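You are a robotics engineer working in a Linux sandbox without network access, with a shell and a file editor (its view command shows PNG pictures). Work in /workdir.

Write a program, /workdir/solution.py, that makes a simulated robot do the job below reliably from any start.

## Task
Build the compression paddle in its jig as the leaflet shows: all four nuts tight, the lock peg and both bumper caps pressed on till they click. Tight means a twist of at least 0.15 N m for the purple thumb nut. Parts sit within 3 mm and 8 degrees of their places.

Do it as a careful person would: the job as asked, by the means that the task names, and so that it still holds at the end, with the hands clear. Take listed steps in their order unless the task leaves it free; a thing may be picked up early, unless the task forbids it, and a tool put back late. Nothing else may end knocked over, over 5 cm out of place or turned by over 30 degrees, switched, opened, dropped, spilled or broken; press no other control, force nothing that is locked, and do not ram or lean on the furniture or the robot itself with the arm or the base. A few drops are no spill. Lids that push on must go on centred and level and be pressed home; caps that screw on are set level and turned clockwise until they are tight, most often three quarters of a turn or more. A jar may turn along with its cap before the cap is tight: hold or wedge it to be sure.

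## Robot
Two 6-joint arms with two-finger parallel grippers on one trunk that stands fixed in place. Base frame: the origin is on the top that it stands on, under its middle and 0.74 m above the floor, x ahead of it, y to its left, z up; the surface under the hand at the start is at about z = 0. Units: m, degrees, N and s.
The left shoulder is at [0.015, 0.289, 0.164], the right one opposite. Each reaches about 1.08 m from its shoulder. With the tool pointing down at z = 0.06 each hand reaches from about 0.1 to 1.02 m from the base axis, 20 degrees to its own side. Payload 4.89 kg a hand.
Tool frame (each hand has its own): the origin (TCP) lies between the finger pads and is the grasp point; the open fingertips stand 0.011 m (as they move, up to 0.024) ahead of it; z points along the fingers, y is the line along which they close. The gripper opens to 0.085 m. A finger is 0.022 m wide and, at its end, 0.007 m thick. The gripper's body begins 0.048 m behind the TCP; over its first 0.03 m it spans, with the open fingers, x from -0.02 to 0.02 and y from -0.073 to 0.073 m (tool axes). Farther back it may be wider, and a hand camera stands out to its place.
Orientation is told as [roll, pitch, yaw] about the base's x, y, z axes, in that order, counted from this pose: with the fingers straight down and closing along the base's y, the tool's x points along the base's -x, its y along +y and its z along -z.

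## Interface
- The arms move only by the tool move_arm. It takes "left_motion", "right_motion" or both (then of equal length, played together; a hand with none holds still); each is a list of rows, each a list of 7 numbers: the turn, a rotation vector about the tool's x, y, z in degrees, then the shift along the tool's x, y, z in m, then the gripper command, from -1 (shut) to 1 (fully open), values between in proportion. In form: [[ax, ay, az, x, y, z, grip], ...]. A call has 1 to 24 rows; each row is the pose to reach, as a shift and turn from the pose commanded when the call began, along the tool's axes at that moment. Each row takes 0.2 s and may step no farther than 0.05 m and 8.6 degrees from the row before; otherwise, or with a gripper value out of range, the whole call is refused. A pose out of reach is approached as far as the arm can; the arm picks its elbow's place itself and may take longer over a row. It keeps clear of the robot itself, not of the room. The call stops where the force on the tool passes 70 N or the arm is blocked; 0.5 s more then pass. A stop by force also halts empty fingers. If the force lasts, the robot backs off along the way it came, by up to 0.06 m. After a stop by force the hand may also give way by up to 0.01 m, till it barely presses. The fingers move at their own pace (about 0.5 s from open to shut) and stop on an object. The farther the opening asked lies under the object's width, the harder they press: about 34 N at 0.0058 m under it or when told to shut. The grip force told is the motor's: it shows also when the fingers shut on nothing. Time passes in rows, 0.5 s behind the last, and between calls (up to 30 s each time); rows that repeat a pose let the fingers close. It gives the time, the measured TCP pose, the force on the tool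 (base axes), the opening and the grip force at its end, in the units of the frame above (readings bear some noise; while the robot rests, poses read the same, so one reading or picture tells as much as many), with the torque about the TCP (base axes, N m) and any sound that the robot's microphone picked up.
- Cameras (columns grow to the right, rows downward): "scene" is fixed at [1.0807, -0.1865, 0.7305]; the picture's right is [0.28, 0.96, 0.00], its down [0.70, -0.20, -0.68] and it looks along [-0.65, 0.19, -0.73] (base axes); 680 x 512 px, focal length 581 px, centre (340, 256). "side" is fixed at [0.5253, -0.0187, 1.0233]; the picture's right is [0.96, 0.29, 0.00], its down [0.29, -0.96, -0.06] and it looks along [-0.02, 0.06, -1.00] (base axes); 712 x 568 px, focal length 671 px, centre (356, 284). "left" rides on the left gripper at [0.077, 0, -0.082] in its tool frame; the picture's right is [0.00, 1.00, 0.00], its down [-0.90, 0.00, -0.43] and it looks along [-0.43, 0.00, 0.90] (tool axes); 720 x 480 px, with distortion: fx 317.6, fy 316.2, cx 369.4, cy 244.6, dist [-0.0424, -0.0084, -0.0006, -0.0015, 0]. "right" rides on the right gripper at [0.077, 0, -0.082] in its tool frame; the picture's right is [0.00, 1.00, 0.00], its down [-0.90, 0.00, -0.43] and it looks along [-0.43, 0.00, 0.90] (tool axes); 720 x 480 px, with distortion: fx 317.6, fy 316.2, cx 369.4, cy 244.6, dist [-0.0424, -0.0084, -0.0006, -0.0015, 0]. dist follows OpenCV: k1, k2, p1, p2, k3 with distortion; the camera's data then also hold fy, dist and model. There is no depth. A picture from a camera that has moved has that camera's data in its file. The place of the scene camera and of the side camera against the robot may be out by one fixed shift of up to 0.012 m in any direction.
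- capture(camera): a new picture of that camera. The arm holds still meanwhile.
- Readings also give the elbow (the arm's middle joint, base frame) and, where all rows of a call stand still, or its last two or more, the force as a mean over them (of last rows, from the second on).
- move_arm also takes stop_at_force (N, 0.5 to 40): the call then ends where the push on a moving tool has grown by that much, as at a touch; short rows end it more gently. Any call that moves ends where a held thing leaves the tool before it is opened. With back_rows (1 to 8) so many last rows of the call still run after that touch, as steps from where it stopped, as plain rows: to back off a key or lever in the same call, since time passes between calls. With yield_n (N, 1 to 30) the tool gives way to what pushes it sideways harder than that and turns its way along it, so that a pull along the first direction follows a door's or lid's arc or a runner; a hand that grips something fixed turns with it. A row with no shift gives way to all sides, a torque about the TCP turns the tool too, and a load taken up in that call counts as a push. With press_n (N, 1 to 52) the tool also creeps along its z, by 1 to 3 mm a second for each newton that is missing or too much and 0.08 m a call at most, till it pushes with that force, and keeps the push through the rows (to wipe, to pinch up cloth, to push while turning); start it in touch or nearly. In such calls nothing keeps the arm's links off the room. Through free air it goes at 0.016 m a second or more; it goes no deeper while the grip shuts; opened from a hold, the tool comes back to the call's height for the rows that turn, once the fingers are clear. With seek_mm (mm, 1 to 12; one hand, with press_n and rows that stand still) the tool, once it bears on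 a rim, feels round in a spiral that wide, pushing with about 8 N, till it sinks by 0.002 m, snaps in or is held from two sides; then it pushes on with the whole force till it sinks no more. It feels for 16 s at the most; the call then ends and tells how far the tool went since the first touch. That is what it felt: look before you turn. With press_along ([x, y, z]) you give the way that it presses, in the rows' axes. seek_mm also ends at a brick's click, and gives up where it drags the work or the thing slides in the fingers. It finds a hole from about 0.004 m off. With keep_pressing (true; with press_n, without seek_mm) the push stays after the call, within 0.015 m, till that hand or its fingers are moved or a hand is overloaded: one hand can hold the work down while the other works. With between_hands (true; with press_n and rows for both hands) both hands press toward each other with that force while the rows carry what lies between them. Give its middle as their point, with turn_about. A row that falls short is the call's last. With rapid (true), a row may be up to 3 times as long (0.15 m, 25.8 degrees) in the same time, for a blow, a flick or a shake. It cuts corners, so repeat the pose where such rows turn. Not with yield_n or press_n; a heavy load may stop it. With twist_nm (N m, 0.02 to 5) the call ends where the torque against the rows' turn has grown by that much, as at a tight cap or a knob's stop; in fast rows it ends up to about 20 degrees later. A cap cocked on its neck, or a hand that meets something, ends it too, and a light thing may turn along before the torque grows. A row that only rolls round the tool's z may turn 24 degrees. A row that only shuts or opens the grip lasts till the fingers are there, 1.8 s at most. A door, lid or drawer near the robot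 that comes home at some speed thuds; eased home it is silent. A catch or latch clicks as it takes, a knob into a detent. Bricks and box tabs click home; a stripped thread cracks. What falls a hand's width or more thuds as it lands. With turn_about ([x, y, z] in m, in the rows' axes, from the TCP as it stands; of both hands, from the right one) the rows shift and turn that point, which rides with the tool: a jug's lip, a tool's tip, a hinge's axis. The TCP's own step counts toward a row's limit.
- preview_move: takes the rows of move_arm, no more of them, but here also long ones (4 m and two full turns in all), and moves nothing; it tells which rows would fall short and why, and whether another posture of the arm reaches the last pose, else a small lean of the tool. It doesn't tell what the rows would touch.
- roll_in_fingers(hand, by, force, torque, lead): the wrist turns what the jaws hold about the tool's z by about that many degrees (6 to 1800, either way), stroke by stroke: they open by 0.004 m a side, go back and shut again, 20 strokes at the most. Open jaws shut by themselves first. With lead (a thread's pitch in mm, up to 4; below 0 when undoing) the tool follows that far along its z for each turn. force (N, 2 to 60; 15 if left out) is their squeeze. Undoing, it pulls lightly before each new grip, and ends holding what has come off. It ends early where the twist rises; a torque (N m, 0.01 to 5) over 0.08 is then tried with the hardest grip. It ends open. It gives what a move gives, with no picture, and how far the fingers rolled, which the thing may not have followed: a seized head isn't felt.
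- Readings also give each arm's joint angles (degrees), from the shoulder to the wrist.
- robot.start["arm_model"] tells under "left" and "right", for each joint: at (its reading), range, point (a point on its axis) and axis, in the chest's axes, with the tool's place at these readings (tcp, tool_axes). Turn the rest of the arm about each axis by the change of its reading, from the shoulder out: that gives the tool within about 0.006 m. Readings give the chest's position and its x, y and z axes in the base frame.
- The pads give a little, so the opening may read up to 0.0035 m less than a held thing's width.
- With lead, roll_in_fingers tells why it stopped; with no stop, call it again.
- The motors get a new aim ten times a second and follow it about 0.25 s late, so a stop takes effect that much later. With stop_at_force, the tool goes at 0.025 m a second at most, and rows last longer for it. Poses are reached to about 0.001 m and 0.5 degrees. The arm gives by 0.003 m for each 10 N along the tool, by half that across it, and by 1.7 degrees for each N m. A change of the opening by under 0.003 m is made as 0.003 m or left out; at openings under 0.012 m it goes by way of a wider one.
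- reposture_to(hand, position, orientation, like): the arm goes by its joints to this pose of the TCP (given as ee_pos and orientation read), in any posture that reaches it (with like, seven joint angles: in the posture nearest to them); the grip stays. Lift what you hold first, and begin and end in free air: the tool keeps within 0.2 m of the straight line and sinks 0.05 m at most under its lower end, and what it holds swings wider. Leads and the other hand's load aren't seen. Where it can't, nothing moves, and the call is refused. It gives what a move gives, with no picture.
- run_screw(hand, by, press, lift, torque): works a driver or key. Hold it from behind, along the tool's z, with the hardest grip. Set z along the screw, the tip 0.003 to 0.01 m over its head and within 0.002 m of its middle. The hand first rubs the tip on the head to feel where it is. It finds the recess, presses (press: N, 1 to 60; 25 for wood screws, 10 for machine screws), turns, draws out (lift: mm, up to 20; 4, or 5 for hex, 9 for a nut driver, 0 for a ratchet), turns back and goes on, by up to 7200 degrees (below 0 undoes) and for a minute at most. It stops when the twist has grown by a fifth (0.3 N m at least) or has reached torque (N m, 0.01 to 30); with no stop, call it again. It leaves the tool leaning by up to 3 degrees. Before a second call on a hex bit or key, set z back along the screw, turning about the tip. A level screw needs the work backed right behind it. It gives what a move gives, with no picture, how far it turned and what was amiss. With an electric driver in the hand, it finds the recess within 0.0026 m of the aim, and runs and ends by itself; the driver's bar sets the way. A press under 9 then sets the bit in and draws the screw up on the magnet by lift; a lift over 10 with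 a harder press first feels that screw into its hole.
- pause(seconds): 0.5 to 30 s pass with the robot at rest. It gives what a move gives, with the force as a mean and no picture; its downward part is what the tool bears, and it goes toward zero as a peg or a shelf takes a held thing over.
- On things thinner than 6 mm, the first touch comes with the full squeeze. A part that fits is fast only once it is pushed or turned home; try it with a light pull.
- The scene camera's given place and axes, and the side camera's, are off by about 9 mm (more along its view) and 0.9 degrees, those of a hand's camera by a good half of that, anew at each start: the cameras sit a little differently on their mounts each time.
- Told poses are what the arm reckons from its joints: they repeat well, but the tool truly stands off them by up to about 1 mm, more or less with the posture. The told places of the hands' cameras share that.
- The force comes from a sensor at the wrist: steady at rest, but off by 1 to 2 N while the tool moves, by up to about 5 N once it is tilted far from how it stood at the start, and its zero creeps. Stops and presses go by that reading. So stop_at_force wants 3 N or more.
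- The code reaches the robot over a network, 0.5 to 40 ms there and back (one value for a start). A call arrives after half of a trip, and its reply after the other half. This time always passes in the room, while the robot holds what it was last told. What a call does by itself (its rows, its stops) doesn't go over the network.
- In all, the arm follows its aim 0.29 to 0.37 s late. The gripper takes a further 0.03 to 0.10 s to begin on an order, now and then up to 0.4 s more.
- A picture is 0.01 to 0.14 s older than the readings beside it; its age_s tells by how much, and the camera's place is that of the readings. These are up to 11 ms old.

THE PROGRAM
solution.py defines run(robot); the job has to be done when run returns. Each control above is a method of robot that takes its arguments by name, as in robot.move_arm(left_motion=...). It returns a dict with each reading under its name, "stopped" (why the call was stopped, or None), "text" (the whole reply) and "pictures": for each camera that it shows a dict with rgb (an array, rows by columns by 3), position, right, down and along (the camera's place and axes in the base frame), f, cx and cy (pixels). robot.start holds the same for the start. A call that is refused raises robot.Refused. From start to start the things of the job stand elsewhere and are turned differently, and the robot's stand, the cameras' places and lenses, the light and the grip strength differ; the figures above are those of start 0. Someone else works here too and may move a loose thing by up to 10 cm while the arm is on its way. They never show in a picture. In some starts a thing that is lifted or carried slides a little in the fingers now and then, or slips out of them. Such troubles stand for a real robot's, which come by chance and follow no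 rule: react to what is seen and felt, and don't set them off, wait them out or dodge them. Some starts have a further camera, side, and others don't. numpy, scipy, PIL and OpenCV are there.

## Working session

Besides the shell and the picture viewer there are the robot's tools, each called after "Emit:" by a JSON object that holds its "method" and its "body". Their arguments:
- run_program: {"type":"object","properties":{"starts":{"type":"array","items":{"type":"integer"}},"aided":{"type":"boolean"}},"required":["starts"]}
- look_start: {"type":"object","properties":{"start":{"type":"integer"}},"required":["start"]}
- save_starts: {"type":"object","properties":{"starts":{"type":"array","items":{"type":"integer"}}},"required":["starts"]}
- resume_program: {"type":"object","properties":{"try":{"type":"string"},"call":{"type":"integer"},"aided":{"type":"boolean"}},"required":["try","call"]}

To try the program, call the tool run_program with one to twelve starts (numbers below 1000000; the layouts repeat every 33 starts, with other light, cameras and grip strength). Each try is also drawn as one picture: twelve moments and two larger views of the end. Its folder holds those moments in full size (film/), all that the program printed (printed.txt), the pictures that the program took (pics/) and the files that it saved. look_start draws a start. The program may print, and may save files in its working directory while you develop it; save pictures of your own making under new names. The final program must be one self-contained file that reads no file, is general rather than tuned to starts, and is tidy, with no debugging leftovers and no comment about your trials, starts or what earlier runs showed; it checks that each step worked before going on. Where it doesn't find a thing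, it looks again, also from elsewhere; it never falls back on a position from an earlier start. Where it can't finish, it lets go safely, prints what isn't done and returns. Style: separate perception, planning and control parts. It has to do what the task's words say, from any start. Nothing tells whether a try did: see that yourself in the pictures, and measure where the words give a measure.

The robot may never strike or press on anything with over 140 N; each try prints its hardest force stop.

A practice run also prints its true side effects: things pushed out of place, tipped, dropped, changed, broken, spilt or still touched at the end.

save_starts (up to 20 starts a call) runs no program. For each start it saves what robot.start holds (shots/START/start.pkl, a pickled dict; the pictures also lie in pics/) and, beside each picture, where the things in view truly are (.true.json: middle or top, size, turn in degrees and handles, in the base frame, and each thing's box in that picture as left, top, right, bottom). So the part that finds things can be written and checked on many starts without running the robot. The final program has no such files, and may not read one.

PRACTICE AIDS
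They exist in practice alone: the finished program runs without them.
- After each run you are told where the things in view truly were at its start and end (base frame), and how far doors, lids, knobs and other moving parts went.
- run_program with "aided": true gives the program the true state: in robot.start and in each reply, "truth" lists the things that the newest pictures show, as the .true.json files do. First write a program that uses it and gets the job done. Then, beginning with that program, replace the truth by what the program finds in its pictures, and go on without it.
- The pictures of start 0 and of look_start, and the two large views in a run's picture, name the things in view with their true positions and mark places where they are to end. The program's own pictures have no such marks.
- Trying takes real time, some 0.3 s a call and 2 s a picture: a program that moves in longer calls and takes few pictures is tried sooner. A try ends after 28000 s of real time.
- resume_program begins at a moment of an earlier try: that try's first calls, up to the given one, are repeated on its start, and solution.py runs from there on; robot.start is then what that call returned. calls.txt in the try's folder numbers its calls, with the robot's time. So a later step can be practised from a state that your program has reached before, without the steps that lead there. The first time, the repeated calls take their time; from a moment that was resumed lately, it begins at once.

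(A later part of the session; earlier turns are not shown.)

Emit:
{"method": "run_program", "body": {"starts": [1000,1023,1025,1026,1028,1029,1031,1032,1034,1037,1038,1040], "aided": true}}

```text
start 1000: the program ran to its end; ended at 1259 s after 357 calls; force stops 0; side effects: none; picture: runs/035_start1000/film.png
truly, at the start (base frame, m): black paddle jig middle [0.354, -0.056, 0.018], turned 135.0 degrees; grey carrier block middle [0.482, -0.301, 0.027], turned 136.0 degrees; clear spot cup middle [0.137, 0.085, 0.027], turned 127.0 degrees; silver side arm middle [0.522, -0.239, 0.014], turned -134.0 degrees; red coding pin middle [0.453, 0.084, 0.012], turned -33.0 degrees; silver side arm middle [0.562, -0.197, 0.014], turned -134.0 degrees; yellow coding pin middle [0.665, -0.16, 0.016], turned -60.0 degrees; purple thumb nut middle [0.262, 0.098, 0.011], turned 127.0 degrees; purple thumb nut middle [0.214, 0.121, 0.011], turned 77.0 degrees; purple thumb nut middle [0.316, 0.139, 0.011], turned 127.0 degrees; purple thumb nut middle [0.15, 0.188, 0.011], turned 76.0 degrees; teal bumper cap middle [0.746, -0.252, 0.007], turned 131.0 degrees; teal bumper cap middle [0.51, 0.027, 0.007], turned -123.0 degrees; steel lock peg middle [0.265, 0.224, 0.013], turned -33.0 degrees; paddle leaflet middle [0.181, -0.245, 0.133], turned 130.0 degrees; paddle arm tray middle [0.55, -0.231, 0.006], turned 136.0 degrees
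truly, at the end (base frame, m): black paddle jig middle [0.353, -0.057, 0.018], turned 135.0 degrees; grey carrier block middle [0.314, -0.097, 0.033], turned 135.0 degrees; clear spot cup middle [0.384, -0.026, 0.033], turned 135.0 degrees; silver side arm middle [0.402, -0.093, 0.048], turned 135.0 degrees; red coding pin middle [0.335, -0.118, 0.039], turned -123.0 degrees; silver side arm middle [0.317, -0.009, 0.048], turned 135.0 degrees; yellow coding pin middle [0.293, -0.076, 0.039], turned -120.0 degrees; purple thumb nut middle [0.357, -0.139, 0.057], turned 95.0 degrees; purple thumb nut middle [0.426, -0.069, 0.057], turned 156.0 degrees; purple thumb nut middle [0.271, -0.055, 0.057], turned -163.0 degrees; purple thumb nut middle [0.342, 0.016, 0.057], turned -168.0 degrees; teal bumper cap middle [0.365, 0.039, 0.057], turned 174.0 degrees; teal bumper cap middle [0.45, -0.045, 0.057], turned -153.0 degrees; steel lock peg middle [0.315, -0.097, 0.054], turned 40.0 degrees; paddle leaflet middle [0.181, -0.245, 0.133], turned 130.0 degrees; paddle cup tray middle [0.202, 0.135, 0.006], turned 127.0 degrees
85 cup: the part left the fingers
1259 The paddle is built.

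start 1023: the program ran to its end; ended at 1453 s after 444 calls; force stops 0; side effects: none; picture: runs/035_start1023/film.png
truly, at the start (base frame, m): black paddle jig middle [0.387, -0.049, 0.018], turned 56.0 degrees; grey carrier block middle [0.503, -0.26, 0.027], turned 135.0 degrees; clear spot cup middle [0.143, 0.09, 0.027], turned 136.0 degrees; silver side arm middle [0.544, -0.199, 0.014], turned -135.0 degrees; red coding pin middle [0.624, -0.004, 0.006], turned 132.0 degrees; silver side arm middle [0.585, -0.158, 0.014], turned -135.0 degrees; yellow coding pin middle [0.68, -0.129, 0.016], turned 143.0 degrees; purple thumb nut middle [0.265, 0.121, 0.011], turned 136.0 degrees; purple thumb nut middle [0.184, 0.264, 0.011], turned -35.0 degrees; purple thumb nut middle [0.312, 0.17, 0.011], turned 136.0 degrees; purple thumb nut middle [0.22, 0.29, 0.011], turned -110.0 degrees; teal bumper cap middle [0.741, -0.227, 0.007], turned -81.0 degrees; teal bumper cap middle [0.679, -0.084, 0.007], turned 128.0 degrees; steel lock peg middle [0.211, 0.221, 0.013], turned -10.0 degrees; paddle arm tray middle [0.573, -0.191, 0.006], turned 135.0 degrees
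truly, at the end (base frame, m): black paddle jig middle [0.415, -0.001, 0.018], turned 54.0 degrees; grey carrier block middle [0.368, 0.033, 0.033], turned -126.0 degrees; clear spot cup middle [0.449, -0.026, 0.033], turned -126.0 degrees; silver side arm middle [0.385, -0.055, 0.048], turned 54.0 degrees; red coding pin middle [0.351, 0.009, 0.039], turned 93.0 degrees; silver side arm middle [0.456, 0.044, 0.048], turned 55.0 degrees; yellow coding pin middle [0.386, 0.056, 0.039], turned 137.0 degrees; purple thumb nut middle [0.333, -0.016, 0.057], turned 52.0 degrees; purple thumb nut middle [0.484, 0.023, 0.057], turned 172.0 degrees; purple thumb nut middle [0.403, 0.081, 0.057], turned 45.0 degrees; purple thumb nut middle [0.414, -0.075, 0.057], turned -121.0 degrees; teal bumper cap middle [0.512, 0.004, 0.057], turned -52.0 degrees; teal bumper cap middle [0.44, -0.095, 0.058], turned 72.0 degrees; steel lock peg middle [0.369, 0.033, 0.054], turned -68.0 degrees; paddle leaflet middle [0.197, -0.214, 0.133], turned 134.0 degrees; paddle arm tray middle [0.573, -0.191, 0.006], turned 135.0 degrees
1452 The paddle is built.

start 1025: the program ran to its end; ended at 1268 s after 348 calls; force stops 0; side effects: none; picture: runs/035_start1025/film.png
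truly, at the start (base frame, m): black paddle jig middle [0.354, -0.056, 0.018], turned 135.0 degrees; grey carrier block middle [0.466, -0.289, 0.027], turned 131.0 degrees; clear spot cup middle [0.121, 0.067, 0.027], turned 133.0 degrees; silver side arm middle [0.51, -0.23, 0.014], turned -139.0 degrees; red coding pin middle [0.612, -0.174, 0.016], turned -103.0 degrees; silver side arm middle [0.554, -0.191, 0.014], turned -139.0 degrees; yellow coding pin middle [0.406, 0.127, 0.012], turned -153.0 degrees; purple thumb nut middle [0.244, 0.091, 0.011], turned 133.0 degrees; purple thumb nut middle [0.271, 0.26, 0.007], turned 90.0 degrees; purple thumb nut middle [0.294, 0.137, 0.011], turned 133.0 degrees; purple thumb nut middle [0.215, 0.24, 0.011], turned 179.0 degrees; teal bumper cap middle [0.694, -0.205, 0.011], turned -112.0 degrees; teal bumper cap middle [0.462, 0.034, 0.007], turned 111.0 degrees; steel lock peg middle [0.15, 0.153, 0.013], turned -76.0 degrees; paddle arm tray middle [0.54, -0.224, 0.006], turned 131.0 degrees; paddle leaflet middle [0.176, -0.257, 0.133], turned 135.0 degrees
truly, at the end (base frame, m): black paddle jig middle [0.353, -0.056, 0.018], turned 135.0 degrees; grey carrier block middle [0.313, -0.096, 0.033], turned 135.0 degrees; clear spot cup middle [0.384, -0.027, 0.033], turned 135.0 degrees; silver side arm middle [0.401, -0.093, 0.048], turned 135.0 degrees; red coding pin middle [0.335, -0.117, 0.039], turned -11.0 degrees; silver side arm middle [0.317, -0.009, 0.048], turned 134.0 degrees; yellow coding pin middle [0.291, -0.076, 0.039], turned 133.0 degrees; purple thumb nut middle [0.355, -0.139, 0.057], turned 102.0 degrees; purple thumb nut middle [0.427, -0.069, 0.057], turned 149.0 degrees; purple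 thumb nut middle [0.27, -0.054, 0.057], turned 86.0 degrees; purple thumb nut middle [0.342, 0.016, 0.057], turned 154.0 degrees; teal bumper cap middle [0.366, 0.038, 0.058], turned -98.0 degrees; teal bumper cap middle [0.45, -0.046, 0.057], turned 65.0 degrees; steel lock peg middle [0.313, -0.097, 0.053], turned 29.0 degrees; paddle leaflet middle [0.176, -0.257, 0.133], turned 135.0 degrees; paddle cup tray middle [0.181, 0.122, 0.006], turned 133.0 degrees
1268 The paddle is built.

start 1026: the program ran to its end; ended at 1274 s after 356 calls; force stops 0; side effects: none; picture: runs/035_start1026/film.png
truly, at the start (base frame, m): black paddle jig middle [0.398, 0.021, 0.018], turned 130.0 degrees; grey carrier block middle [0.468, -0.295, 0.027], turned 135.0 degrees; clear spot cup middle [0.126, 0.069, 0.027], turned 135.0 degrees; silver side arm middle [0.508, -0.234, 0.014], turned -135.0 degrees; red coding pin middle [0.566, -0.169, 0.016], turned 127.0 degrees; silver side arm middle [0.549, -0.193, 0.014], turned -135.0 degrees; yellow coding pin middle [0.617, -0.209, 0.016], turned 10.0 degrees; purple thumb nut middle [0.248, 0.098, 0.011], turned 135.0 degrees; purple thumb nut middle [0.221, 0.137, 0.011], turned -118.0 degrees; purple thumb nut middle [0.296, 0.146, 0.011], turned 135.0 degrees; purple thumb nut middle [0.15, 0.185, 0.011], turned 76.0 degrees; teal bumper cap middle [0.702, -0.297, 0.007], turned 102.0 degrees; teal bumper cap middle [0.653, -0.162, 0.011], turned -41.0 degrees; steel lock peg middle [0.201, 0.245, 0.013], turned -57.0 degrees; paddle leaflet middle [0.161, -0.241, 0.133], turned 133.0 degrees; paddle arm tray middle [0.537, -0.226, 0.006], turned 135.0 degrees
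truly, at the end (base frame, m): black paddle jig middle [0.398, 0.021, 0.018], turned 130.0 degrees; grey carrier block middle [0.354, -0.017, 0.033], turned 130.0 degrees; clear spot cup middle [0.431, 0.047, 0.033], turned 130.0 degrees; silver side arm middle [0.366, 0.07, 0.048], turned 129.0 degrees; red coding pin middle [0.374, -0.039, 0.039], turned -149.0 degrees; silver side arm middle [0.443, -0.022, 0.048], turned 129.0 degrees; yellow coding pin middle [0.335, 0.006, 0.039], turned 110.0 degrees; purple thumb nut middle [0.316, 0.029, 0.057], turned 113.0 degrees; purple thumb nut middle [0.47, 0.001, 0.057], turned -128.0 degrees; purple thumb nut middle [0.393, -0.063, 0.057], turned 106.0 degrees; purple thumb nut middle [0.393, 0.093, 0.057], turned 72.0 degrees; teal bumper cap middle [0.418, 0.113, 0.057], turned 142.0 degrees; teal bumper cap middle [0.496, 0.021, 0.057], turned -31.0 degrees; steel lock peg middle [0.354, -0.017, 0.053], turned 56.0 degrees; paddle cup tray middle [0.184, 0.127, 0.006], turned 135.0 degrees; paddle leaflet middle [0.161, -0.241, 0.133], turned 133.0 degrees
1274 The paddle is built.

start 1028: the program ran to its end; ended at 1317 s after 367 calls; force stops 0; side effects: none; picture: runs/035_start1028/film.png
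truly, at the start (base frame, m): black paddle jig middle [0.354, -0.057, 0.018], turned 135.0 degrees; grey carrier block middle [0.455, -0.3, 0.027], turned 132.0 degrees; clear spot cup middle [0.116, 0.053, 0.027], turned 137.0 degrees; silver side arm middle [0.498, -0.241, 0.014], turned -138.0 degrees; red coding pin middle [0.397, 0.091, 0.012], turned -91.0 degrees; silver side arm middle [0.541, -0.202, 0.014], turned -138.0 degrees; yellow coding pin middle [0.611, -0.188, 0.016], turned 37.0 degrees; purple thumb nut middle [0.237, 0.086, 0.011], turned 137.0 degrees; purple thumb nut middle [0.133, 0.129, 0.011], turned -41.0 degrees; purple thumb nut middle [0.284, 0.136, 0.011], turned 137.0 degrees; purple thumb nut middle [0.21, 0.243, 0.011], turned -13.0 degrees; teal bumper cap middle [0.697, -0.171, 0.007], turned -114.0 degrees; teal bumper cap middle [0.511, -0.012, 0.007], turned 59.0 degrees; steel lock peg middle [0.156, 0.232, 0.013], turned 60.0 degrees; paddle leaflet middle [0.175, -0.261, 0.133], turned 134.0 degrees; paddle arm tray middle [0.527, -0.235, 0.006], turned 132.0 degrees
truly, at the end (base frame, m): black paddle jig middle [0.353, -0.056, 0.018], turned 135.0 degrees; grey carrier block middle [0.313, -0.097, 0.033], turned 135.0 degrees; clear spot cup middle [0.385, -0.027, 0.033], turned 135.0 degrees; silver side arm middle [0.402, -0.094, 0.048], turned 134.0 degrees; red coding pin middle [0.334, -0.118, 0.039], turned -46.0 degrees; silver side arm middle [0.318, -0.01, 0.048], turned 134.0 degrees; yellow coding pin middle [0.292, -0.075, 0.039], turned -39.0 degrees; purple thumb nut middle [0.356, -0.139, 0.057], turned 111.0 degrees; purple thumb nut middle [0.427, -0.07, 0.057], turned -18.0 degrees; purple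 thumb nut middle [0.271, -0.055, 0.057], turned 105.0 degrees; purple thumb nut middle [0.343, 0.016, 0.057], turned -90.0 degrees; teal bumper cap middle [0.367, 0.037, 0.057], turned -116.0 degrees; teal bumper cap middle [0.451, -0.046, 0.057], turned 57.0 degrees; steel lock peg middle [0.313, -0.098, 0.053], turned -68.0 degrees; paddle leaflet middle [0.175, -0.261, 0.133], turned 134.0 degrees; paddle cup tray middle [0.172, 0.113, 0.006], turned 137.0 degrees
79 cup: the part left the fingers
113 cup: the part left the fingers
1317 The paddle is built.

start 1029: the program ran to its end; ended at 1298 s after 373 calls; force stops 0; side effects: none; picture: runs/035_start1029/film.png
truly, at the start (base frame, m): black paddle jig middle [0.395, -0.036, 0.018], turned -50.0 degrees; grey carrier block middle [0.468, -0.295, 0.027], turned 135.0 degrees; clear spot cup middle [0.117, 0.084, 0.027], turned -41.0 degrees; silver side arm middle [0.508, -0.234, 0.014], turned -135.0 degrees; red coding pin middle [0.57, -0.028, 0.012], turned 141.0 degrees; silver side arm middle [0.549, -0.193, 0.014], turned -135.0 degrees; yellow coding pin middle [0.664, -0.141, 0.012], turned 158.0 degrees; purple thumb nut middle [0.249, 0.108, 0.011], turned 143.0 degrees; purple thumb nut middle [0.199, 0.123, 0.011], turned -25.0 degrees; purple thumb nut middle [0.291, 0.162, 0.011], turned 143.0 degrees; purple thumb nut middle [0.209, 0.21, 0.011], turned 76.0 degrees; teal bumper cap middle [0.691, -0.241, 0.007], turned -20.0 degrees; teal bumper cap middle [0.624, -0.175, 0.011], turned 135.0 degrees; steel lock peg middle [0.184, 0.269, 0.013], turned -4.0 degrees; paddle leaflet middle [0.173, -0.255, 0.133], turned 135.0 degrees; paddle arm tray middle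 [0.537, -0.226, 0.006], turned 135.0 degrees
truly, at the end (base frame, m): black paddle jig middle [0.395, -0.036, 0.018], turned -50.0 degrees; grey carrier block middle [0.439, 0.001, 0.033], turned 130.0 degrees; clear spot cup middle [0.362, -0.064, 0.033], turned -50.0 degrees; silver side arm middle [0.428, -0.087, 0.048], turned -50.0 degrees; red coding pin middle [0.42, 0.024, 0.039], turned 75.0 degrees; silver side arm middle [0.351, 0.005, 0.048], turned -50.0 degrees; yellow coding pin middle [0.459, -0.022, 0.039], turned 90.0 degrees; purple thumb nut middle [0.401, 0.047, 0.057], turned 15.0 degrees; purple thumb nut middle [0.323, -0.018, 0.057], turned -45.0 degrees; purple thumb nut middle [0.478, -0.045, 0.057], turned 97.0 degrees; purple thumb nut middle [0.401, -0.109, 0.057], turned 59.0 degrees; teal bumper cap middle [0.376, -0.131, 0.057], turned -85.0 degrees; teal bumper cap middle [0.299, -0.039, 0.057], turned 115.0 degrees; steel lock peg middle [0.439, 0.001, 0.053], turned -140.0 degrees; paddle leaflet middle [0.173, -0.255, 0.133], turned 135.0 degrees; paddle arm tray middle [0.537, -0.226, 0.006], turned 135.0 degrees
78 cup: the part left the fingers
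1121 lock peg: there is no clear way
1298 The paddle is built.

start 1031: the program ran to its end; ended at 1406 s after 432 calls; force stops 0; side effects: none; picture: runs/035_start1031/film.png
truly, at the start (base frame, m): black paddle jig middle [0.354, 0.014, 0.018], turned 135.0 degrees; grey carrier block middle [0.476, -0.218, 0.027], turned 132.0 degrees; clear spot cup middle [0.138, 0.135, 0.027], turned 138.0 degrees; silver side arm middle [0.52, -0.159, 0.014], turned -138.0 degrees; red coding pin middle [0.498, 0.092, 0.012], turned -17.0 degrees; silver side arm middle [0.563, -0.12, 0.014], turned -138.0 degrees; yellow coding pin middle [0.595, -0.105, 0.016], turned -173.0 degrees; purple thumb nut middle [0.259, 0.169, 0.011], turned 138.0 degrees; purple thumb nut middle [0.218, 0.308, 0.011], turned -161.0 degrees; purple thumb nut middle [0.305, 0.219, 0.011], turned 138.0 degrees; purple thumb nut middle [0.243, 0.239, 0.011], turned 72.0 degrees; teal bumper cap middle [0.691, -0.223, 0.007], turned -67.0 degrees; teal bumper cap middle [0.653, -0.096, 0.011], turned -153.0 degrees; steel lock peg middle [0.286, 0.262, 0.013], turned -163.0 degrees; paddle arm tray middle [0.549, -0.153, 0.006], turned 132.0 degrees; paddle leaflet middle [0.205, -0.212, 0.133], turned 132.0 degrees
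truly, at the end (base frame, m): black paddle jig middle [0.371, -0.01, 0.018], turned 133.0 degrees; grey carrier block middle [0.33, -0.05, 0.033], turned 133.0 degrees; clear spot cup middle [0.404, 0.018, 0.033], turned 133.0 degrees; silver side arm middle [0.419, -0.05, 0.048], turned 132.0 degrees; red coding pin middle [0.35, -0.072, 0.039], turned 26.0 degrees; silver side arm middle [0.337, 0.037, 0.048], turned 132.0 degrees; yellow coding pin middle [0.309, -0.027, 0.039], turned 110.0 degrees; purple thumb nut middle [0.371, -0.094, 0.057], turned 108.0 degrees; purple thumb nut middle [0.363, 0.062, 0.057], turned 170.0 degrees; purple thumb nut middle [0.289, -0.006, 0.057], turned 85.0 degrees; purple thumb nut middle [0.445, -0.026, 0.057], turned 108.0 degrees; teal bumper cap middle [0.387, 0.083, 0.057], turned -97.0 degrees; teal bumper cap middle [0.469, -0.004, 0.057], turned -156.0 degrees; steel lock peg middle [0.33, -0.05, 0.053], turned 106.0 degrees; paddle leaflet middle [0.205, -0.212, 0.133], turned 132.0 degrees; paddle arm tray middle [0.549, -0.153, 0.006], turned 132.0 degrees
144 cup: the part does not go in
177 cup: the part left the fingers
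306 right arm: the part left the fingers
1406 The paddle is built.

start 1032: the program ran to its end; ended at 1293 s after 373 calls; force stops 0; side effects: none; picture: runs/035_start1032/film.png
truly, at the start (base frame, m): black paddle jig middle [0.354, -0.056, 0.018], turned 135.0 degrees; grey carrier block middle [0.497, -0.314, 0.027], turned 132.0 degrees; clear spot cup middle [0.118, 0.054, 0.027], turned 135.0 degrees; silver side arm middle [0.541, -0.255, 0.014], turned -138.0 degrees; red coding pin middle [0.482, 0.027, 0.012], turned 23.0 degrees; silver side arm middle [0.584, -0.216, 0.014], turned -138.0 degrees; yellow coding pin middle [0.444, 0.037, 0.012], turned -69.0 degrees; purple thumb nut middle [0.24, 0.082, 0.011], turned 135.0 degrees; purple thumb nut middle [0.129, 0.182, 0.011], turned 49.0 degrees; purple thumb nut middle [0.289, 0.13, 0.011], turned 135.0 degrees; purple thumb nut middle [0.218, 0.209, 0.011], turned -158.0 degrees; teal bumper cap middle [0.706, -0.209, 0.011], turned -173.0 degrees; teal bumper cap middle [0.583, -0.129, 0.011], turned -163.0 degrees; steel lock peg middle [0.277, 0.262, 0.009], turned 119.0 degrees; paddle leaflet middle [0.172, -0.255, 0.133], turned 135.0 degrees; paddle arm tray middle [0.57, -0.248, 0.006], turned 132.0 degrees
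truly, at the end (base frame, m): black paddle jig middle [0.354, -0.057, 0.018], turned 135.0 degrees; grey carrier block middle [0.313, -0.098, 0.033], turned 135.0 degrees; clear spot cup middle [0.385, -0.027, 0.033], turned 135.0 degrees; silver side arm middle [0.402, -0.095, 0.048], turned 134.0 degrees; red coding pin middle [0.334, -0.118, 0.039], turned 98.0 degrees; silver side arm middle [0.318, -0.009, 0.048], turned 134.0 degrees; yellow coding pin middle [0.292, -0.076, 0.039], turned -23.0 degrees; purple thumb nut middle [0.356, -0.14, 0.057], turned -132.0 degrees; purple thumb nut middle [0.342, 0.015, 0.057], turned 48.0 degrees; purple thumb nut middle [0.271, -0.055, 0.057], turned -152.0 degrees; purple thumb nut middle [0.427, -0.069, 0.057], turned 157.0 degrees; teal bumper cap middle [0.366, 0.038, 0.057], turned -173.0 degrees; teal bumper cap middle [0.451, -0.047, 0.057], turned -118.0 degrees; steel lock peg middle [0.313, -0.098, 0.053], turned 51.0 degrees; paddle leaflet middle [0.172, -0.255, 0.133], turned 135.0 degrees; paddle cup tray middle [0.176, 0.111, 0.006], turned 135.0 degrees
1293 The paddle is built.

start 1034: the program ran to its end; ended at 1320 s after 367 calls; force stops 0; side effects: none; picture: runs/035_start1034/film.png
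truly, at the start (base frame, m): black paddle jig middle [0.358, -0.019, 0.018], turned -134.0 degrees; grey carrier block middle [0.477, -0.271, 0.027], turned 135.0 degrees; clear spot cup middle [0.137, 0.175, 0.027], turned 120.0 degrees; silver side arm middle [0.517, -0.209, 0.014], turned -135.0 degrees; red coding pin middle [0.411, 0.114, 0.012], turned 141.0 degrees; silver side arm middle [0.557, -0.168, 0.014], turned -135.0 degrees; yellow coding pin middle [0.508, 0.079, 0.012], turned 40.0 degrees; purple thumb nut middle [0.284, 0.14, 0.011], turned 133.0 degrees; purple thumb nut middle [0.196, 0.277, 0.011], turned 52.0 degrees; purple thumb nut middle [0.333, 0.186, 0.011], turned 133.0 degrees; purple thumb nut middle [0.299, 0.227, 0.011], turned -42.0 degrees; teal bumper cap middle [0.748, -0.225, 0.007], turned 145.0 degrees; teal bumper cap middle [0.445, 0.137, 0.007], turned -122.0 degrees; steel lock peg middle [0.262, 0.28, 0.013], turned -165.0 degrees; paddle arm tray middle [0.546, -0.201, 0.006], turned 135.0 degrees; paddle leaflet middle [0.204, -0.228, 0.133], turned 134.0 degrees
truly, at the end (base frame, m): black paddle jig middle [0.359, -0.019, 0.018], turned -134.0 degrees; grey carrier block middle [0.4, -0.059, 0.033], turned -134.0 degrees; clear spot cup middle [0.328, 0.011, 0.033], turned 46.0 degrees; silver side arm middle [0.395, 0.028, 0.048], turned -133.0 degrees; red coding pin middle [0.421, -0.037, 0.039], turned 82.0 degrees; silver side arm middle [0.311, -0.058, 0.048], turned -133.0 degrees; yellow coding pin middle [0.379, -0.081, 0.039], turned 41.0 degrees; purple thumb nut middle [0.442, -0.016, 0.057], turned -180.0 degrees; purple thumb nut middle [0.286, -0.033, 0.057], turned 33.0 degrees; purple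 thumb nut middle [0.358, -0.102, 0.057], turned 76.0 degrees; purple thumb nut middle [0.37, 0.054, 0.057], turned 16.0 degrees; teal bumper cap middle [0.262, -0.011, 0.057], turned 131.0 degrees; teal bumper cap middle [0.346, 0.075, 0.057], turned -90.0 degrees; steel lock peg middle [0.4, -0.059, 0.053], turned -22.0 degrees; paddle leaflet middle [0.204, -0.228, 0.133], turned 134.0 degrees; paddle cup tray middle [0.22, 0.171, 0.006], turned 133.0 degrees
802 right nut on the cup: row 1 steps farther than a row can; nothing moved
1320 The paddle is built.

start 1037: the program ran to its end; ended at 1373 s after 398 calls; force stops 0; side effects: none; picture: runs/035_start1037/film.png
truly, at the start (base frame, m): black paddle jig middle [0.354, -0.056, 0.018], turned 135.0 degrees; grey carrier block middle [0.454, -0.3, 0.027], turned 137.0 degrees; clear spot cup middle [0.087, 0.122, 0.027], turned 121.0 degrees; silver side arm middle [0.492, -0.237, 0.014], turned -133.0 degrees; red coding pin middle [0.377, 0.09, 0.012], turned 153.0 degrees; silver side arm middle [0.531, -0.194, 0.014], turned -133.0 degrees; yellow coding pin middle [0.574, -0.159, 0.016], turned -120.0 degrees; purple thumb nut middle [0.238, 0.088, 0.011], turned 131.0 degrees; purple thumb nut middle [0.164, 0.197, 0.011], turned 99.0 degrees; purple thumb nut middle [0.29, 0.133, 0.011], turned 131.0 degrees; purple thumb nut middle [0.273, 0.175, 0.011], turned 174.0 degrees; teal bumper cap middle [0.707, -0.296, 0.007], turned -130.0 degrees; teal bumper cap middle [0.502, 0.021, 0.007], turned -131.0 degrees; steel lock peg middle [0.203, 0.27, 0.013], turned -141.0 degrees; paddle arm tray middle [0.521, -0.228, 0.006], turned 137.0 degrees; paddle leaflet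 middle [0.171, -0.249, 0.133], turned 133.0 degrees
truly, at the end (base frame, m): black paddle jig middle [0.353, -0.057, 0.018], turned 135.0 degrees; grey carrier block middle [0.313, -0.098, 0.033], turned 135.0 degrees; clear spot cup middle [0.383, -0.027, 0.033], turned -45.0 degrees; silver side arm middle [0.402, -0.094, 0.048], turned 135.0 degrees; red coding pin middle [0.335, -0.119, 0.039], turned -162.0 degrees; silver side arm middle [0.316, -0.01, 0.048], turned 135.0 degrees; yellow coding pin middle [0.292, -0.077, 0.039], turned -179.0 degrees; purple thumb nut middle [0.356, -0.14, 0.057], turned -140.0 degrees; purple thumb nut middle [0.341, 0.015, 0.057], turned 78.0 degrees; purple thumb nut middle [0.27, -0.056, 0.057], turned 90.0 degrees; purple thumb nut middle [0.426, -0.069, 0.057], turned -123.0 degrees; teal bumper cap middle [0.364, 0.038, 0.057], turned -175.0 degrees; teal bumper cap middle [0.45, -0.045, 0.057], turned -161.0 degrees; steel lock peg middle [0.313, -0.098, 0.053], turned 114.0 degrees; paddle leaflet middle [0.171, -0.249, 0.133], turned 133.0 degrees; paddle arm tray middle [0.521, -0.228, 0.006], turned 137.0 degrees
1072 lock peg: the part left the fingers
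1086 lock peg: the arm did not get there
1101 lock peg: the arm did not get there
1102 lock peg: the arm did not get there
1129 lock peg: the arm did not get there
1373 The paddle is built.

start 1038: the program ran to its end; ended at 1285 s after 377 calls; force stops 0; side effects: none; picture: runs/035_start1038/film.png
truly, at the start (base frame, m): black paddle jig middle [0.353, -0.08, 0.018], turned 128.0 degrees; grey carrier block middle [0.468, -0.295, 0.027], turned 135.0 degrees; clear spot cup middle [0.103, 0.109, 0.027], turned -98.0 degrees; silver side arm middle [0.508, -0.234, 0.014], turned -135.0 degrees; red coding pin middle [0.442, 0.021, 0.012], turned -19.0 degrees; silver side arm middle [0.549, -0.193, 0.014], turned -135.0 degrees; yellow coding pin middle [0.405, 0.06, 0.012], turned 117.0 degrees; purple thumb nut middle [0.248, 0.098, 0.011], turned 135.0 degrees; purple thumb nut middle [0.197, 0.252, 0.011], turned 64.0 degrees; purple thumb nut middle [0.296, 0.146, 0.011], turned 135.0 degrees; purple thumb nut middle [0.266, 0.262, 0.007], turned -19.0 degrees; teal bumper cap middle [0.698, -0.262, 0.007], turned -88.0 degrees; teal bumper cap middle [0.618, -0.133, 0.011], turned -91.0 degrees; steel lock peg middle [0.164, 0.199, 0.013], turned 141.0 degrees; paddle leaflet middle [0.181, -0.261, 0.133], turned 132.0 degrees; paddle arm tray middle [0.537, -0.226, 0.006], turned 135.0 degrees
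truly, at the end (base frame, m): black paddle jig middle [0.352, -0.08, 0.018], turned 128.0 degrees; grey carrier block middle [0.308, -0.115, 0.033], turned 127.0 degrees; clear spot cup middle [0.387, -0.055, 0.033], turned -53.0 degrees; silver side arm middle [0.396, -0.124, 0.048], turned 127.0 degrees; red coding pin middle [0.326, -0.138, 0.039], turned 18.0 degrees; silver side arm middle [0.323, -0.028, 0.048], turned 127.0 degrees; yellow coding pin middle [0.29, -0.091, 0.039], turned 65.0 degrees; purple thumb nut middle [0.344, -0.162, 0.057], turned 101.0 degrees; purple thumb nut middle [0.351, -0.007, 0.057], turned 21.0 degrees; purple thumb nut middle [0.272, -0.067, 0.057], turned 92.0 degrees; purple thumb nut middle [0.424, -0.103, 0.057], turned -92.0 degrees; teal bumper cap middle [0.377, 0.013, 0.057], turned -129.0 degrees; teal bumper cap middle [0.45, -0.082, 0.057], turned -100.0 degrees; steel lock peg middle [0.308, -0.115, 0.053], turned -21.0 degrees; paddle leaflet middle [0.181, -0.261, 0.133], turned 132.0 degrees; paddle arm tray middle [0.537, -0.226, 0.006], turned 135.0 degrees
1285 The paddle is built.

start 1040: the program ran to its end; ended at 1114 s after 250 calls; force stops 3, the hardest at 196 N; side effects: pressed on the robot itself with the arm or base; picture: runs/035_start1040/film.png
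truly, at the start (base frame, m): black paddle jig middle [0.354, -0.056, 0.018], turned 135.0 degrees; grey carrier block middle [0.457, -0.295, 0.027], turned 135.0 degrees; clear spot cup middle [0.086, 0.097, 0.027], turned 134.0 degrees; silver side arm middle [0.497, -0.233, 0.014], turned -135.0 degrees; red coding pin middle [0.474, 0.067, 0.012], turned 136.0 degrees; silver side arm middle [0.538, -0.192, 0.014], turned -135.0 degrees; yellow coding pin middle [0.6, -0.212, 0.016], turned 36.0 degrees; purple thumb nut middle [0.249, 0.09, 0.011], turned 137.0 degrees; purple thumb nut middle [0.143, 0.146, 0.011], turned -6.0 degrees; purple thumb nut middle [0.295, 0.14, 0.011], turned 137.0 degrees; purple thumb nut middle [0.228, 0.212, 0.011], turned 75.0 degrees; teal bumper cap middle [0.655, -0.367, 0.007], turned 142.0 degrees; teal bumper cap middle [0.618, -0.15, 0.011], turned 122.0 degrees; steel lock peg middle [0.187, 0.257, 0.013], turned 37.0 degrees; paddle leaflet middle [0.195, -0.268, 0.133], turned 129.0 degrees; paddle arm tray middle [0.526, -0.225, 0.006], turned 135.0 degrees
truly, at the end (base frame, m): black paddle jig middle [0.354, -0.057, 0.018], turned 135.0 degrees; grey carrier block middle [0.314, -0.097, 0.033], turned 135.0 degrees; clear spot cup middle [0.384, -0.026, 0.033], turned 135.0 degrees; silver side arm middle [0.403, -0.092, 0.048], turned 135.0 degrees; red coding pin middle [0.336, -0.118, 0.039], turned 62.0 degrees; silver side arm middle [0.317, -0.009, 0.048], turned 135.0 degrees; yellow coding pin middle [0.293, -0.076, 0.039], turned -24.0 degrees; purple thumb nut middle [0.357, -0.139, 0.057], turned 112.0 degrees; purple thumb nut middle [0.427, -0.068, 0.057], turned 28.0 degrees; purple thumb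 nut middle [0.271, -0.055, 0.057], turned 97.0 degrees; purple thumb nut middle [0.342, 0.017, 0.057], turned 42.0 degrees; teal bumper cap middle [0.655, -0.367, 0.007], turned 142.0 degrees; teal bumper cap middle [0.618, -0.15, 0.011], turned 122.0 degrees; steel lock peg middle [0.238, 0.169, 0.019], turned -152.0 degrees; paddle cup tray middle [0.183, 0.116, 0.006], turned 137.0 degrees; pink patient top middle [-0.148, 0.139, 0.041], its own corners (two of the hem, then the upper outer ends) [[-0.221, 0.199, 0.004], [-0.128, 0.145, 0.002], [-0.297, 0.102, 0.012], [-0.156, 0.23, 0.001]], the middle of its top edge [-0.093, 0.037, 0.004], 12% lying open
1108 lock peg: the arm did not get there
1109 lock peg: there is no clear way
1111 lock peg: there is no clear way
1114 lock peg: there is no clear way
1114 lock peg: there is no clear way
1114 lock peg: there is no clear way
1114 lock peg: there is no clear way
1114 lock peg: there is no clear way
1114 Stopping: the lock peg did not succeed in 8 attempts
1114 Not done: lock peg, left cap, right cap
```

```bash
cd /workdir
grep -n "STEP" runs/035_start1040/log.txt; awk '/STEP lock peg/{f=1} f' runs/035_start1040/log.txt | cut -c1-330; tail -30 runs/035_start1040/calls.txt | cut -c1-300
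```

```text
15:  41.8 STEP cup loose 14 call 25
33:  96.4 STEP block loose 13 call 43
51: 132.3 STEP left arm loose 12 call 61
71: 166.4 STEP right arm loose 11 call 79
92: 202.4 STEP left nut on the block loose 10 call 97
117: 395.2 STEP right nut on the block loose 9 call 118
142: 589.4 STEP left nut on the cup loose 8 call 139
167: 786.6 STEP right nut on the cup loose 6 call 161
192: 983.7 STEP yellow pin loose 5 call 182
213:1015.6 STEP red pin loose 4 call 200
234:1047.7 STEP lock peg loose 4 call 218
1047.7 STEP lock peg loose 4 call 218
1051.5   look 62 fetch/close_in/look_at
1051.5   recognised lock peg [188.2 255.8  12.9] t94 q0.85 | true-est [-0.2 -0.8] z-3.0 tilt 94
1055.9   look 63 fetch/close_in
1055.9   recognised lock peg [188.5 255.8  12.9] t94 q0.85 | true-est [-0.5 -0.8] z-3.0 tilt 94
1055.9   sharpen False d [0. 0. 0.] share 0.81 n93
1055.9  pick lock peg [188.5 255.8  12.9] t94 q0.85 | true-est [-0.5 -0.8] z-3.0 tilt 94 yaw310 tilt30 h2.0 s0.0 open42 tip0 roll20
1064.9  held w30.4 g30
1064.9  set_down at [222.2 161.9  13.9] tilt 94
1070.2    ~ left [237.8 166.7  31.7] F [-0.6  0.4  0. ] M [-3. -4.  0.] w30.0 g30 stopped in row 6 (left hand): TOUCH
1070.2   lowered, off goal [ 0.2 -0.1  0.1] F [-0.6  0.4  0. ]
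1075.7   look 64 fetch/close_in/look_at
1075.7   recognised lock peg [234.7 170.7  12.9] t94 q0.91 | true-est [0.3 0.3] z-4.0 tilt 94
1080.7   look 65 fetch/close_in
1080.7   recognised lock peg [235.1 171.3  12.9] t94 q0.79 | true-est [-0.1 -0.3] z-4.0 tilt 94
1080.7   sharpen False d [0. 0. 0.] share 0.81 n93
1080.7  pick lock peg [235.1 171.3  12.9] t94 q0.79 | true-est [-0.1 -0.3] z-4.0 tilt 94 yaw-138 tilt-30 h1.5 s1.5 open30 tip94 roll136
1089.5  held w18.1 g26
1089.5  set_down at [233.7 171.5   4. ] tilt 0
1100.6    ~ left [215.1 167.1  24.4] F [1.5 3.4 0.3] M [ -8.  -6. -36.] w18.1 g25 stopped in row 5 (left hand): TOUCH
1100.6   lowered, off goal [ 0.2 -0.4  1.7] F [1.5 3.4 0.3]
1108.1    ~ left [243.2 147.8  58.7] F [ 39.7 -45.1  -2.6] M [-34. -74. 328.] w81.9 g0 stops so far: 1, the hardest at 196 N stopped in row 4 (left hand): the force on the tool passed its limit at 196 N (the readings are from after the stop); the commanded pose is now the measured one
1108.1 PRINT lock peg: the arm did not get there
1108.7    ~ left [262.3 154.5  72.9] F [ 23.4 -23.8  -7.9] M [ -28. -108.  187.] w82.7 g0 stops so far: 2, the hardest at 196 N stopped in row 1 (left hand): the force on the tool passed its limit at 85 N (the readings are from after the stop); the commanded pose is now the measured one
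1108.7 PRINT lock peg: there is no clear way
1110.8    ~ left [264.6 155.6  62.2] F [ 1.4  3.7 -1.3] M [  6. -16. -42.] w84.8 g0 the left wrist leant on something, up to 176 N hardest press of base, trunk or arm so far: 170 N stops so far: 3, the hardest at 196 N stopped in row 3 (left hand): the force on the tool passed its limit at 92 N (the readings are from after the s
1110.8 PRINT lock peg: there is no clear way
1112.9    ~ left [264.4 155.  110.4] F [ 1.2  3.9 -1.5] M [ 10. -19. -43.] w84.8 g0 the left wrist leant on something, up to 39 N hardest press of base, trunk or arm so far: 170 N stops so far: 3, the hardest at 196 N
1113.8    ~ left [264.4 154.9 110.3] F [ 1.6  3.8 -1.6] M [ 11. -20. -40.] w84.8 g0 left hand out of reach, approached as far as the arm can: row 1 (row 1: joint 5 at its end (1 is at the shoulder); short by 0.001 m and 5.0 degrees) hardest press of base, trunk or arm so far: 170 N stops so far: 3, the hardest at 196 N
1113.8 PRINT lock peg: there is no clear way
1113.8 PRINT lock peg: there is no clear way
1113.8 PRINT lock peg: there is no clear way
1113.8 PRINT lock peg: there is no clear way
1113.8 PRINT lock peg: there is no clear way
1113.8 PRINT Stopping: the lock peg did not succeed in 8 attempts
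1113.8 PRINT Not done: lock peg, left cap, right cap
221 1055.9 s move_arm
222 1055.9 s capture
223 1058.5 s move_arm
224 1061.8 s move_arm
225 1063.0 s move_arm
226 1064.9 s move_arm
227 1066.7 s move_arm
228 1068.6 s move_arm
229 1070.2 s move_arm
230 1071.4 s move_arm
231 1073.3 s move_arm
232 1075.7 s move_arm
233 1075.7 s capture
234 1080.7 s move_arm
235 1080.7 s capture
236 1083.3 s move_arm
237 1086.6 s move_arm
238 1087.8 s move_arm
239 1089.5 s move_arm
240 1095.7 s move_arm
241 1097.2 s move_arm
242 1099.1 s move_arm
243 1100.6 s move_arm
244 1101.8 s move_arm
245 1103.5 s move_arm
246 1108.1 s move_arm
247 1108.7 s move_arm
248 1110.8 s move_arm
249 1112.9 s move_arm
250 1113.8 s move_arm
```

View /workdir/runs/035_start1040/film.png

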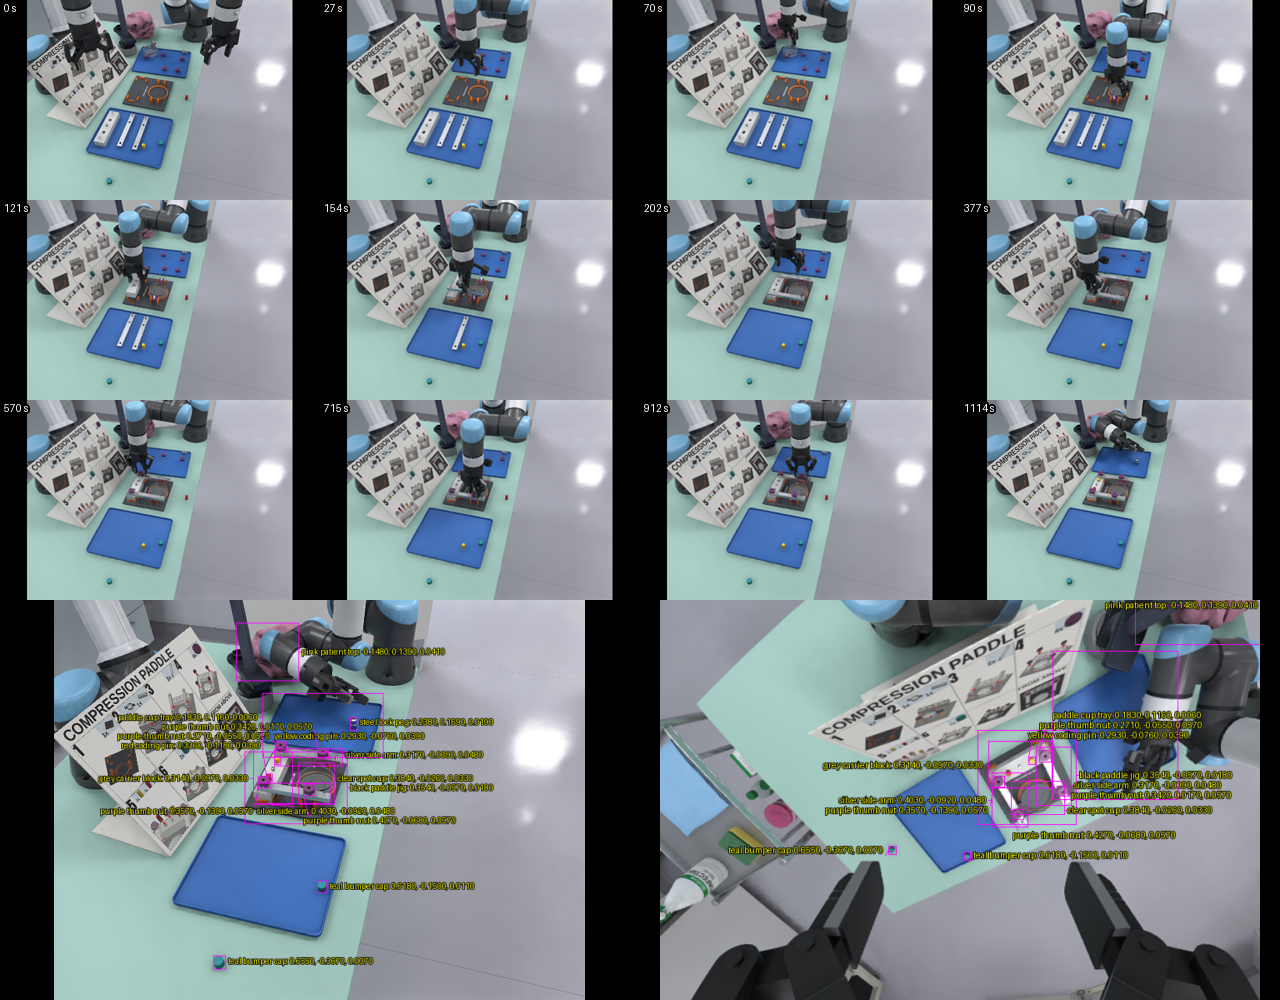

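```bash
cd /workdir; ls runs/035_start1040 runs/035_start1040/film runs/035_start1040/pics | head -60; awk '/STEP lock peg/{f=1} f' runs/035_start1040/log.txt | grep -n "1110.8    ~"; awk '/STEP lock peg/{f=1} /STEP left cap/{f=0} f' runs/035_start1037/log.txt | cut -c1-400
```

```text
runs/035_start1040:
calls.txt
film
film.png
log.txt
pics
printed.txt
shots.pkl
solution.py
start.pkl
state_block.pkl
state_cup.pkl
state_left_arm.pkl
state_left_nut_on_the_block.pkl
state_left_nut_on_the_cup.pkl
state_lock_peg.pkl
state_red_pin.pkl
state_right_arm.pkl
state_right_nut_on_the_block.pkl
state_right_nut_on_the_cup.pkl
state_yellow_pin.pkl
v000.png
v001.png
v002.png
v003.png
v004.png
v005.png
v006.png
v007.png
v008.png
v009.png
v010.png
v011.png
v012.png
v013.png
v014.png
v015.png
v016.png
v017.png
v018.png
v019.png
v020.png
v021.png
v022.png
v023.png
v024.png
v025.png
v026.png
v027.png
v028.png
v029.png
v030.png
v031.png
v032.png
v033.png
v034.png
v035.png
v036.png
v037.png
v038.png
26:1110.8    ~ left [264.6 155.6  62.2] F [ 1.4  3.7 -1.3] M [  6. -16. -42.] w84.8 g0 the left wrist leant on something, up to 176 N hardest press of base, trunk or arm so far: 170 N stops so far: 3, the hardest at 196 N stopped in row 3 (left hand): the force on the tool passed its limit at 92 N (the readings are from after the stop); the commanded pose is now the measured one
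1049.6 STEP lock peg loose 4 call 232
1054.8   look 64 fetch/close_in/look_at
1054.8   recognised lock peg [203.7 268.7  12.9] t94 q0.85 | true-est [ 0.3 -0.7] z-3.0 tilt 94
1064.2   look 65 fetch/close_in
1064.2   recognised lock peg [204.4 269.3  12.9] t94 q0.70 | true-est [-0.4 -1.3] z-3.0 tilt 94
1064.2   sharpen False d [0. 0. 0.] share 0.84 n97
1064.2  pick lock peg [204.4 269.3  12.9] t94 q0.70 | true-est [-0.4 -1.3] z-3.0 tilt 94 yaw-142 tilt-30 h9.5 s-4.0 open30 tip0 roll160
1071.7    ~ left [212.3 275.7  89.7] F [ 0.4  0.7 -0.8] M [-11.   9.   0.] w10.5 g0 stopped in row 4 (left hand): the held thing left the tool; the commanded pose is now the measured one
1071.7 PRINT lock peg: the part left the fingers
1075.0   look 66 recover/look_round/look_at
1080.7   look 67 recover/look_round/look_at
1085.0    ~ left [204.9 272.6 116.9] F [ 0.6  0.2 -0.4] M [-4.  6.  0.] w84.8 g0 left hand out of reach, approached as far as the arm can: row 9 (row 9: the arm would meet the robot's body; short by 0.004 m and 4.0 degrees)
1085.8    ~ left [204.9 272.6 116.9] F [ 0.7  0.1 -0.1] M [-3.  8.  0.] w84.8 g0 left hand out of reach, approached as far as the arm can: row 1 (row 1: the arm would meet the robot's body; short by 0.006 m and 6.0 degrees)
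1085.8 PRINT lock peg: the arm did not get there
1094.5   look 68 recover/look_round/look_at
1097.5   look 69 recover/look_round/look_at
1100.7    ~ left [202.9 272.1 146.6] F [ 0.  -0.1  0. ] M [-1. -2.  0.] w84.8 g0 left hand out of reach, approached as far as the arm can: row 5 (row 5: the arm would meet the robot's body; short by 0.003 m and 3.0 degrees)
1100.7 PRINT lock peg: the arm did not get there
1101.6    ~ left [202.9 272.1 146.6] F [ 0.1 -0.2 -0.2] M [0. 0. 1.] w84.8 g0 left hand out of reach, approached as far as the arm can: row 1 (row 1: the arm would meet the robot's body; short by 0.002 m and 7.0 degrees)
1101.6 PRINT lock peg: the arm did not get there
1103.5   look 70 recover/look_round/look_at
1111.2   look 71 recover/look_round/look_at
1114.8   look 72 fetch/close_in/look_at
1114.8   recognised NONE for lock peg [388.8 213.8   8.9] t94 q0.62 | true-est [-186.8   56.2] z0.0 tilt 94
1118.5   look 73 fetch/close_in/look_round/look_at
1123.7   look 74 fetch/close_in/look_round/look_at
1127.7    ~ left [205.4 269.3  99.2] F [ 1.  -0.2 -0.7] M [ 1. 14. -1.] w84.8 g0 left hand out of reach, approached as far as the arm can: row 6 (row 6: the arm would meet the robot's body; short by 0.004 m and 1.0 degrees)
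1128.6    ~ left [205.5 269.3  99.5] F [ 1.   0.2 -0.7] M [-4. 13.  0.] w84.8 g0 left hand out of reach, approached as far as the arm can: row 1 (row 1: the arm would meet the robot's body; short by 0.004 m and 0.0 degrees)
1128.6 PRINT lock peg: the arm did not get there
1129.4    ~ left [205.7 269.4 100.7] F [ 0.8 -0.4 -0.4] M [5. 9. 0.] w84.8 g0 left hand out of reach, approached as far as the arm can: row 1 (row 1: the arm would meet the robot's body; short by 0.009 m and 0.0 degrees)
1130.3    ~ left [205.7 269.4 100.6] F [ 0.9 -0.5 -0.3] M [ 7. 11.  0.] w84.8 g0 left hand out of reach, approached as far as the arm can: row 1 (row 1: the arm would meet the robot's body; short by 0.009 m and 0.0 degrees)
1137.9   look 75 recover/look_round/look_at
1140.9   look 76 recover/look_round/look_at
1146.0   look 77 fetch/close_in/look_at
1146.0   recognised lock peg [201.8 270.1  12.9] t94 q0.81 | true-est [ 0.2 -0.1] z-4.0 tilt 94
1161.3   look 78 fetch/close_in
1161.3   recognised lock peg [202.6 271.7  12.9] t94 q0.69 | true-est [-0.6 -1.7] z-4.0 tilt 94
1161.3   sharpen False d [0. 0. 0.] share 0.80 n69
1161.3  pick lock peg [202.6 271.7  12.9] t94 q0.69 | true-est [-0.6 -1.7] z-4.0 tilt 94 yaw-140 tilt-30 h9.5 s-4.0 open30 tip0 roll160
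1169.4  held w16.7 g24
1169.4  set_down at [245.4 181.9  13.9] tilt 94
1174.6    ~ left [241.9 179.2  39.3] F [ 0.8  0.8 -0.6] M [-9.  9.  2.] w16.7 g25 stopped in row 5 (left hand): TOUCH
1174.6   lowered, off goal [-0.1  0.1 -0.5] F [ 0.8  0.8 -0.6]
1179.6   look 79 fetch/close_in/look_at
1179.6   recognised lock peg [232.6 170.8  12.9] t94 q0.83 | true-est [0.4 0.2] z-4.0 tilt 94
1185.9   look 80 fetch/close_in
1185.9   recognised lock peg [232.9 171.3  12.9] t94 q0.79 | true-est [ 0.1 -0.3] z-4.0 tilt 94
1185.9   sharpen False d [0. 0. 0.] share 0.80 n69
1185.9  pick lock peg [232.9 171.3  12.9] t94 q0.79 | true-est [ 0.1 -0.3] z-4.0 tilt 94 yaw38 tilt-30 h1.5 s1.5 open30 tip94 roll-92
1194.2  held w17.5 g28
1194.2  set_down at [233.9 172.3   4. ] tilt 0
1201.9    ~ left [249.2 184.2  24.4] F [0.5 1.2 0.9] M [-6. 10. 14.] w17.5 g28 stopped in row 4 (left hand): TOUCH
1201.9   lowered, off goal [0.1 0.  1.7] F [0.5 1.2 0.9]
1208.6   look 81 fetch/close_in/look_at
1208.6   recognised lock peg [234.6 173.   19. ] t0 q0.84 | true-est [ 0.4 -1. ] z0.0 tilt 0
1212.5   look 82 fetch/close_in
1212.5   recognised lock peg [234.6 172.9  19. ] t0 q0.81 | true-est [ 0.4 -0.9] z0.0 tilt 0
1212.5   sharpen True d [-0.3 -0.  -0. ] share 0.82 n353
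1212.5  pick lock peg [234.3 172.9  19. ] t0 q0.81 | true-est [ 0.7 -0.9] z0.0 tilt 0 yaw45 tilt0 h17.0 s0.0 open30 tip0 roll-73
1220.4  held w15.9 g21
1224.7   look 83 insert
1224.7   jig share 0.99 n91 in tool [ 0.4 -0.3 -0.3] tilt 0
1224.7   refit block d [-0.  -0.1 -0. ] -0.0 deg share 0.98 n398  true-est [-0.2 -0.6] z0.0 tilt 0
1228.0    ~ left [314.9 -96.9  85.3] F [ 0.9 -0.2 -0.5] M [7. 2. 0.] w15.9 g22 stopped in row 6 (left hand): TOUCH
1228.0   lowered, off goal [ 0.7 -0.5 -1.2] F [ 0.9 -0.2 -0.5]
1235.4    ~ left [313.9 -96.6  97.6] F [ 0.3 -0.3  0.4] M [3. 4. 0.] w0.0 g32 stopped in row 7 (left hand): TOUCH
1235.4   lowered, off goal [-0.3 -0.2  5.6] F [ 0.3 -0.3  0.4]
1237.0   press 10 [314.  -96.4  96.3] F [ 0.   0.3 11.5] clicks 0
1238.6   press 15 [314.3 -96.9  95.8] F [ 0.2  1.  13.2] clicks 0
1240.3    ~ left [314.4 -96.8  91.7] F [-0.7  1.3 13.8] M [14. 15.  0.] w0.0 g32 heard: snap
1240.3   press 20 [314.4 -96.8  91.7] F [-0.7  1.3 13.8] clicks 1
1244.1   look 84 secure/inspect/look_at
1247.0   look 85 secure/inspect/look_at
1247.0   jig share 0.99 n312 
1247.0   refit cup d [ 0.3  0.2 -0. ] 0.0 deg share 0.87 n68  true-est [ 0.3 -1.7] z0.0 tilt 0
1247.0   refit block d [ 0.1 -0.  -0. ] 0.0 deg share 1.00 n268  true-est [-0.3 -0.6] z0.0 tilt 0
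1247.0   refit left arm d [ 0.3 -0.1 -0. ] 0.1 deg share 0.97 n312  true-est [-0.5 -0.7] z0.0 tilt 0
1247.0   refit right arm d [ 0.  -0.1 -0. ] 0.0 deg share 0.95 n308  true-est [-0.2 -0.8] z0.0 tilt 0
1247.0   refit lock peg d [ 0.7 -0.2 -0. ] -0.0 deg share 0.86 n369  true-est [-0.8 -0.4] z0.0 tilt 2
```

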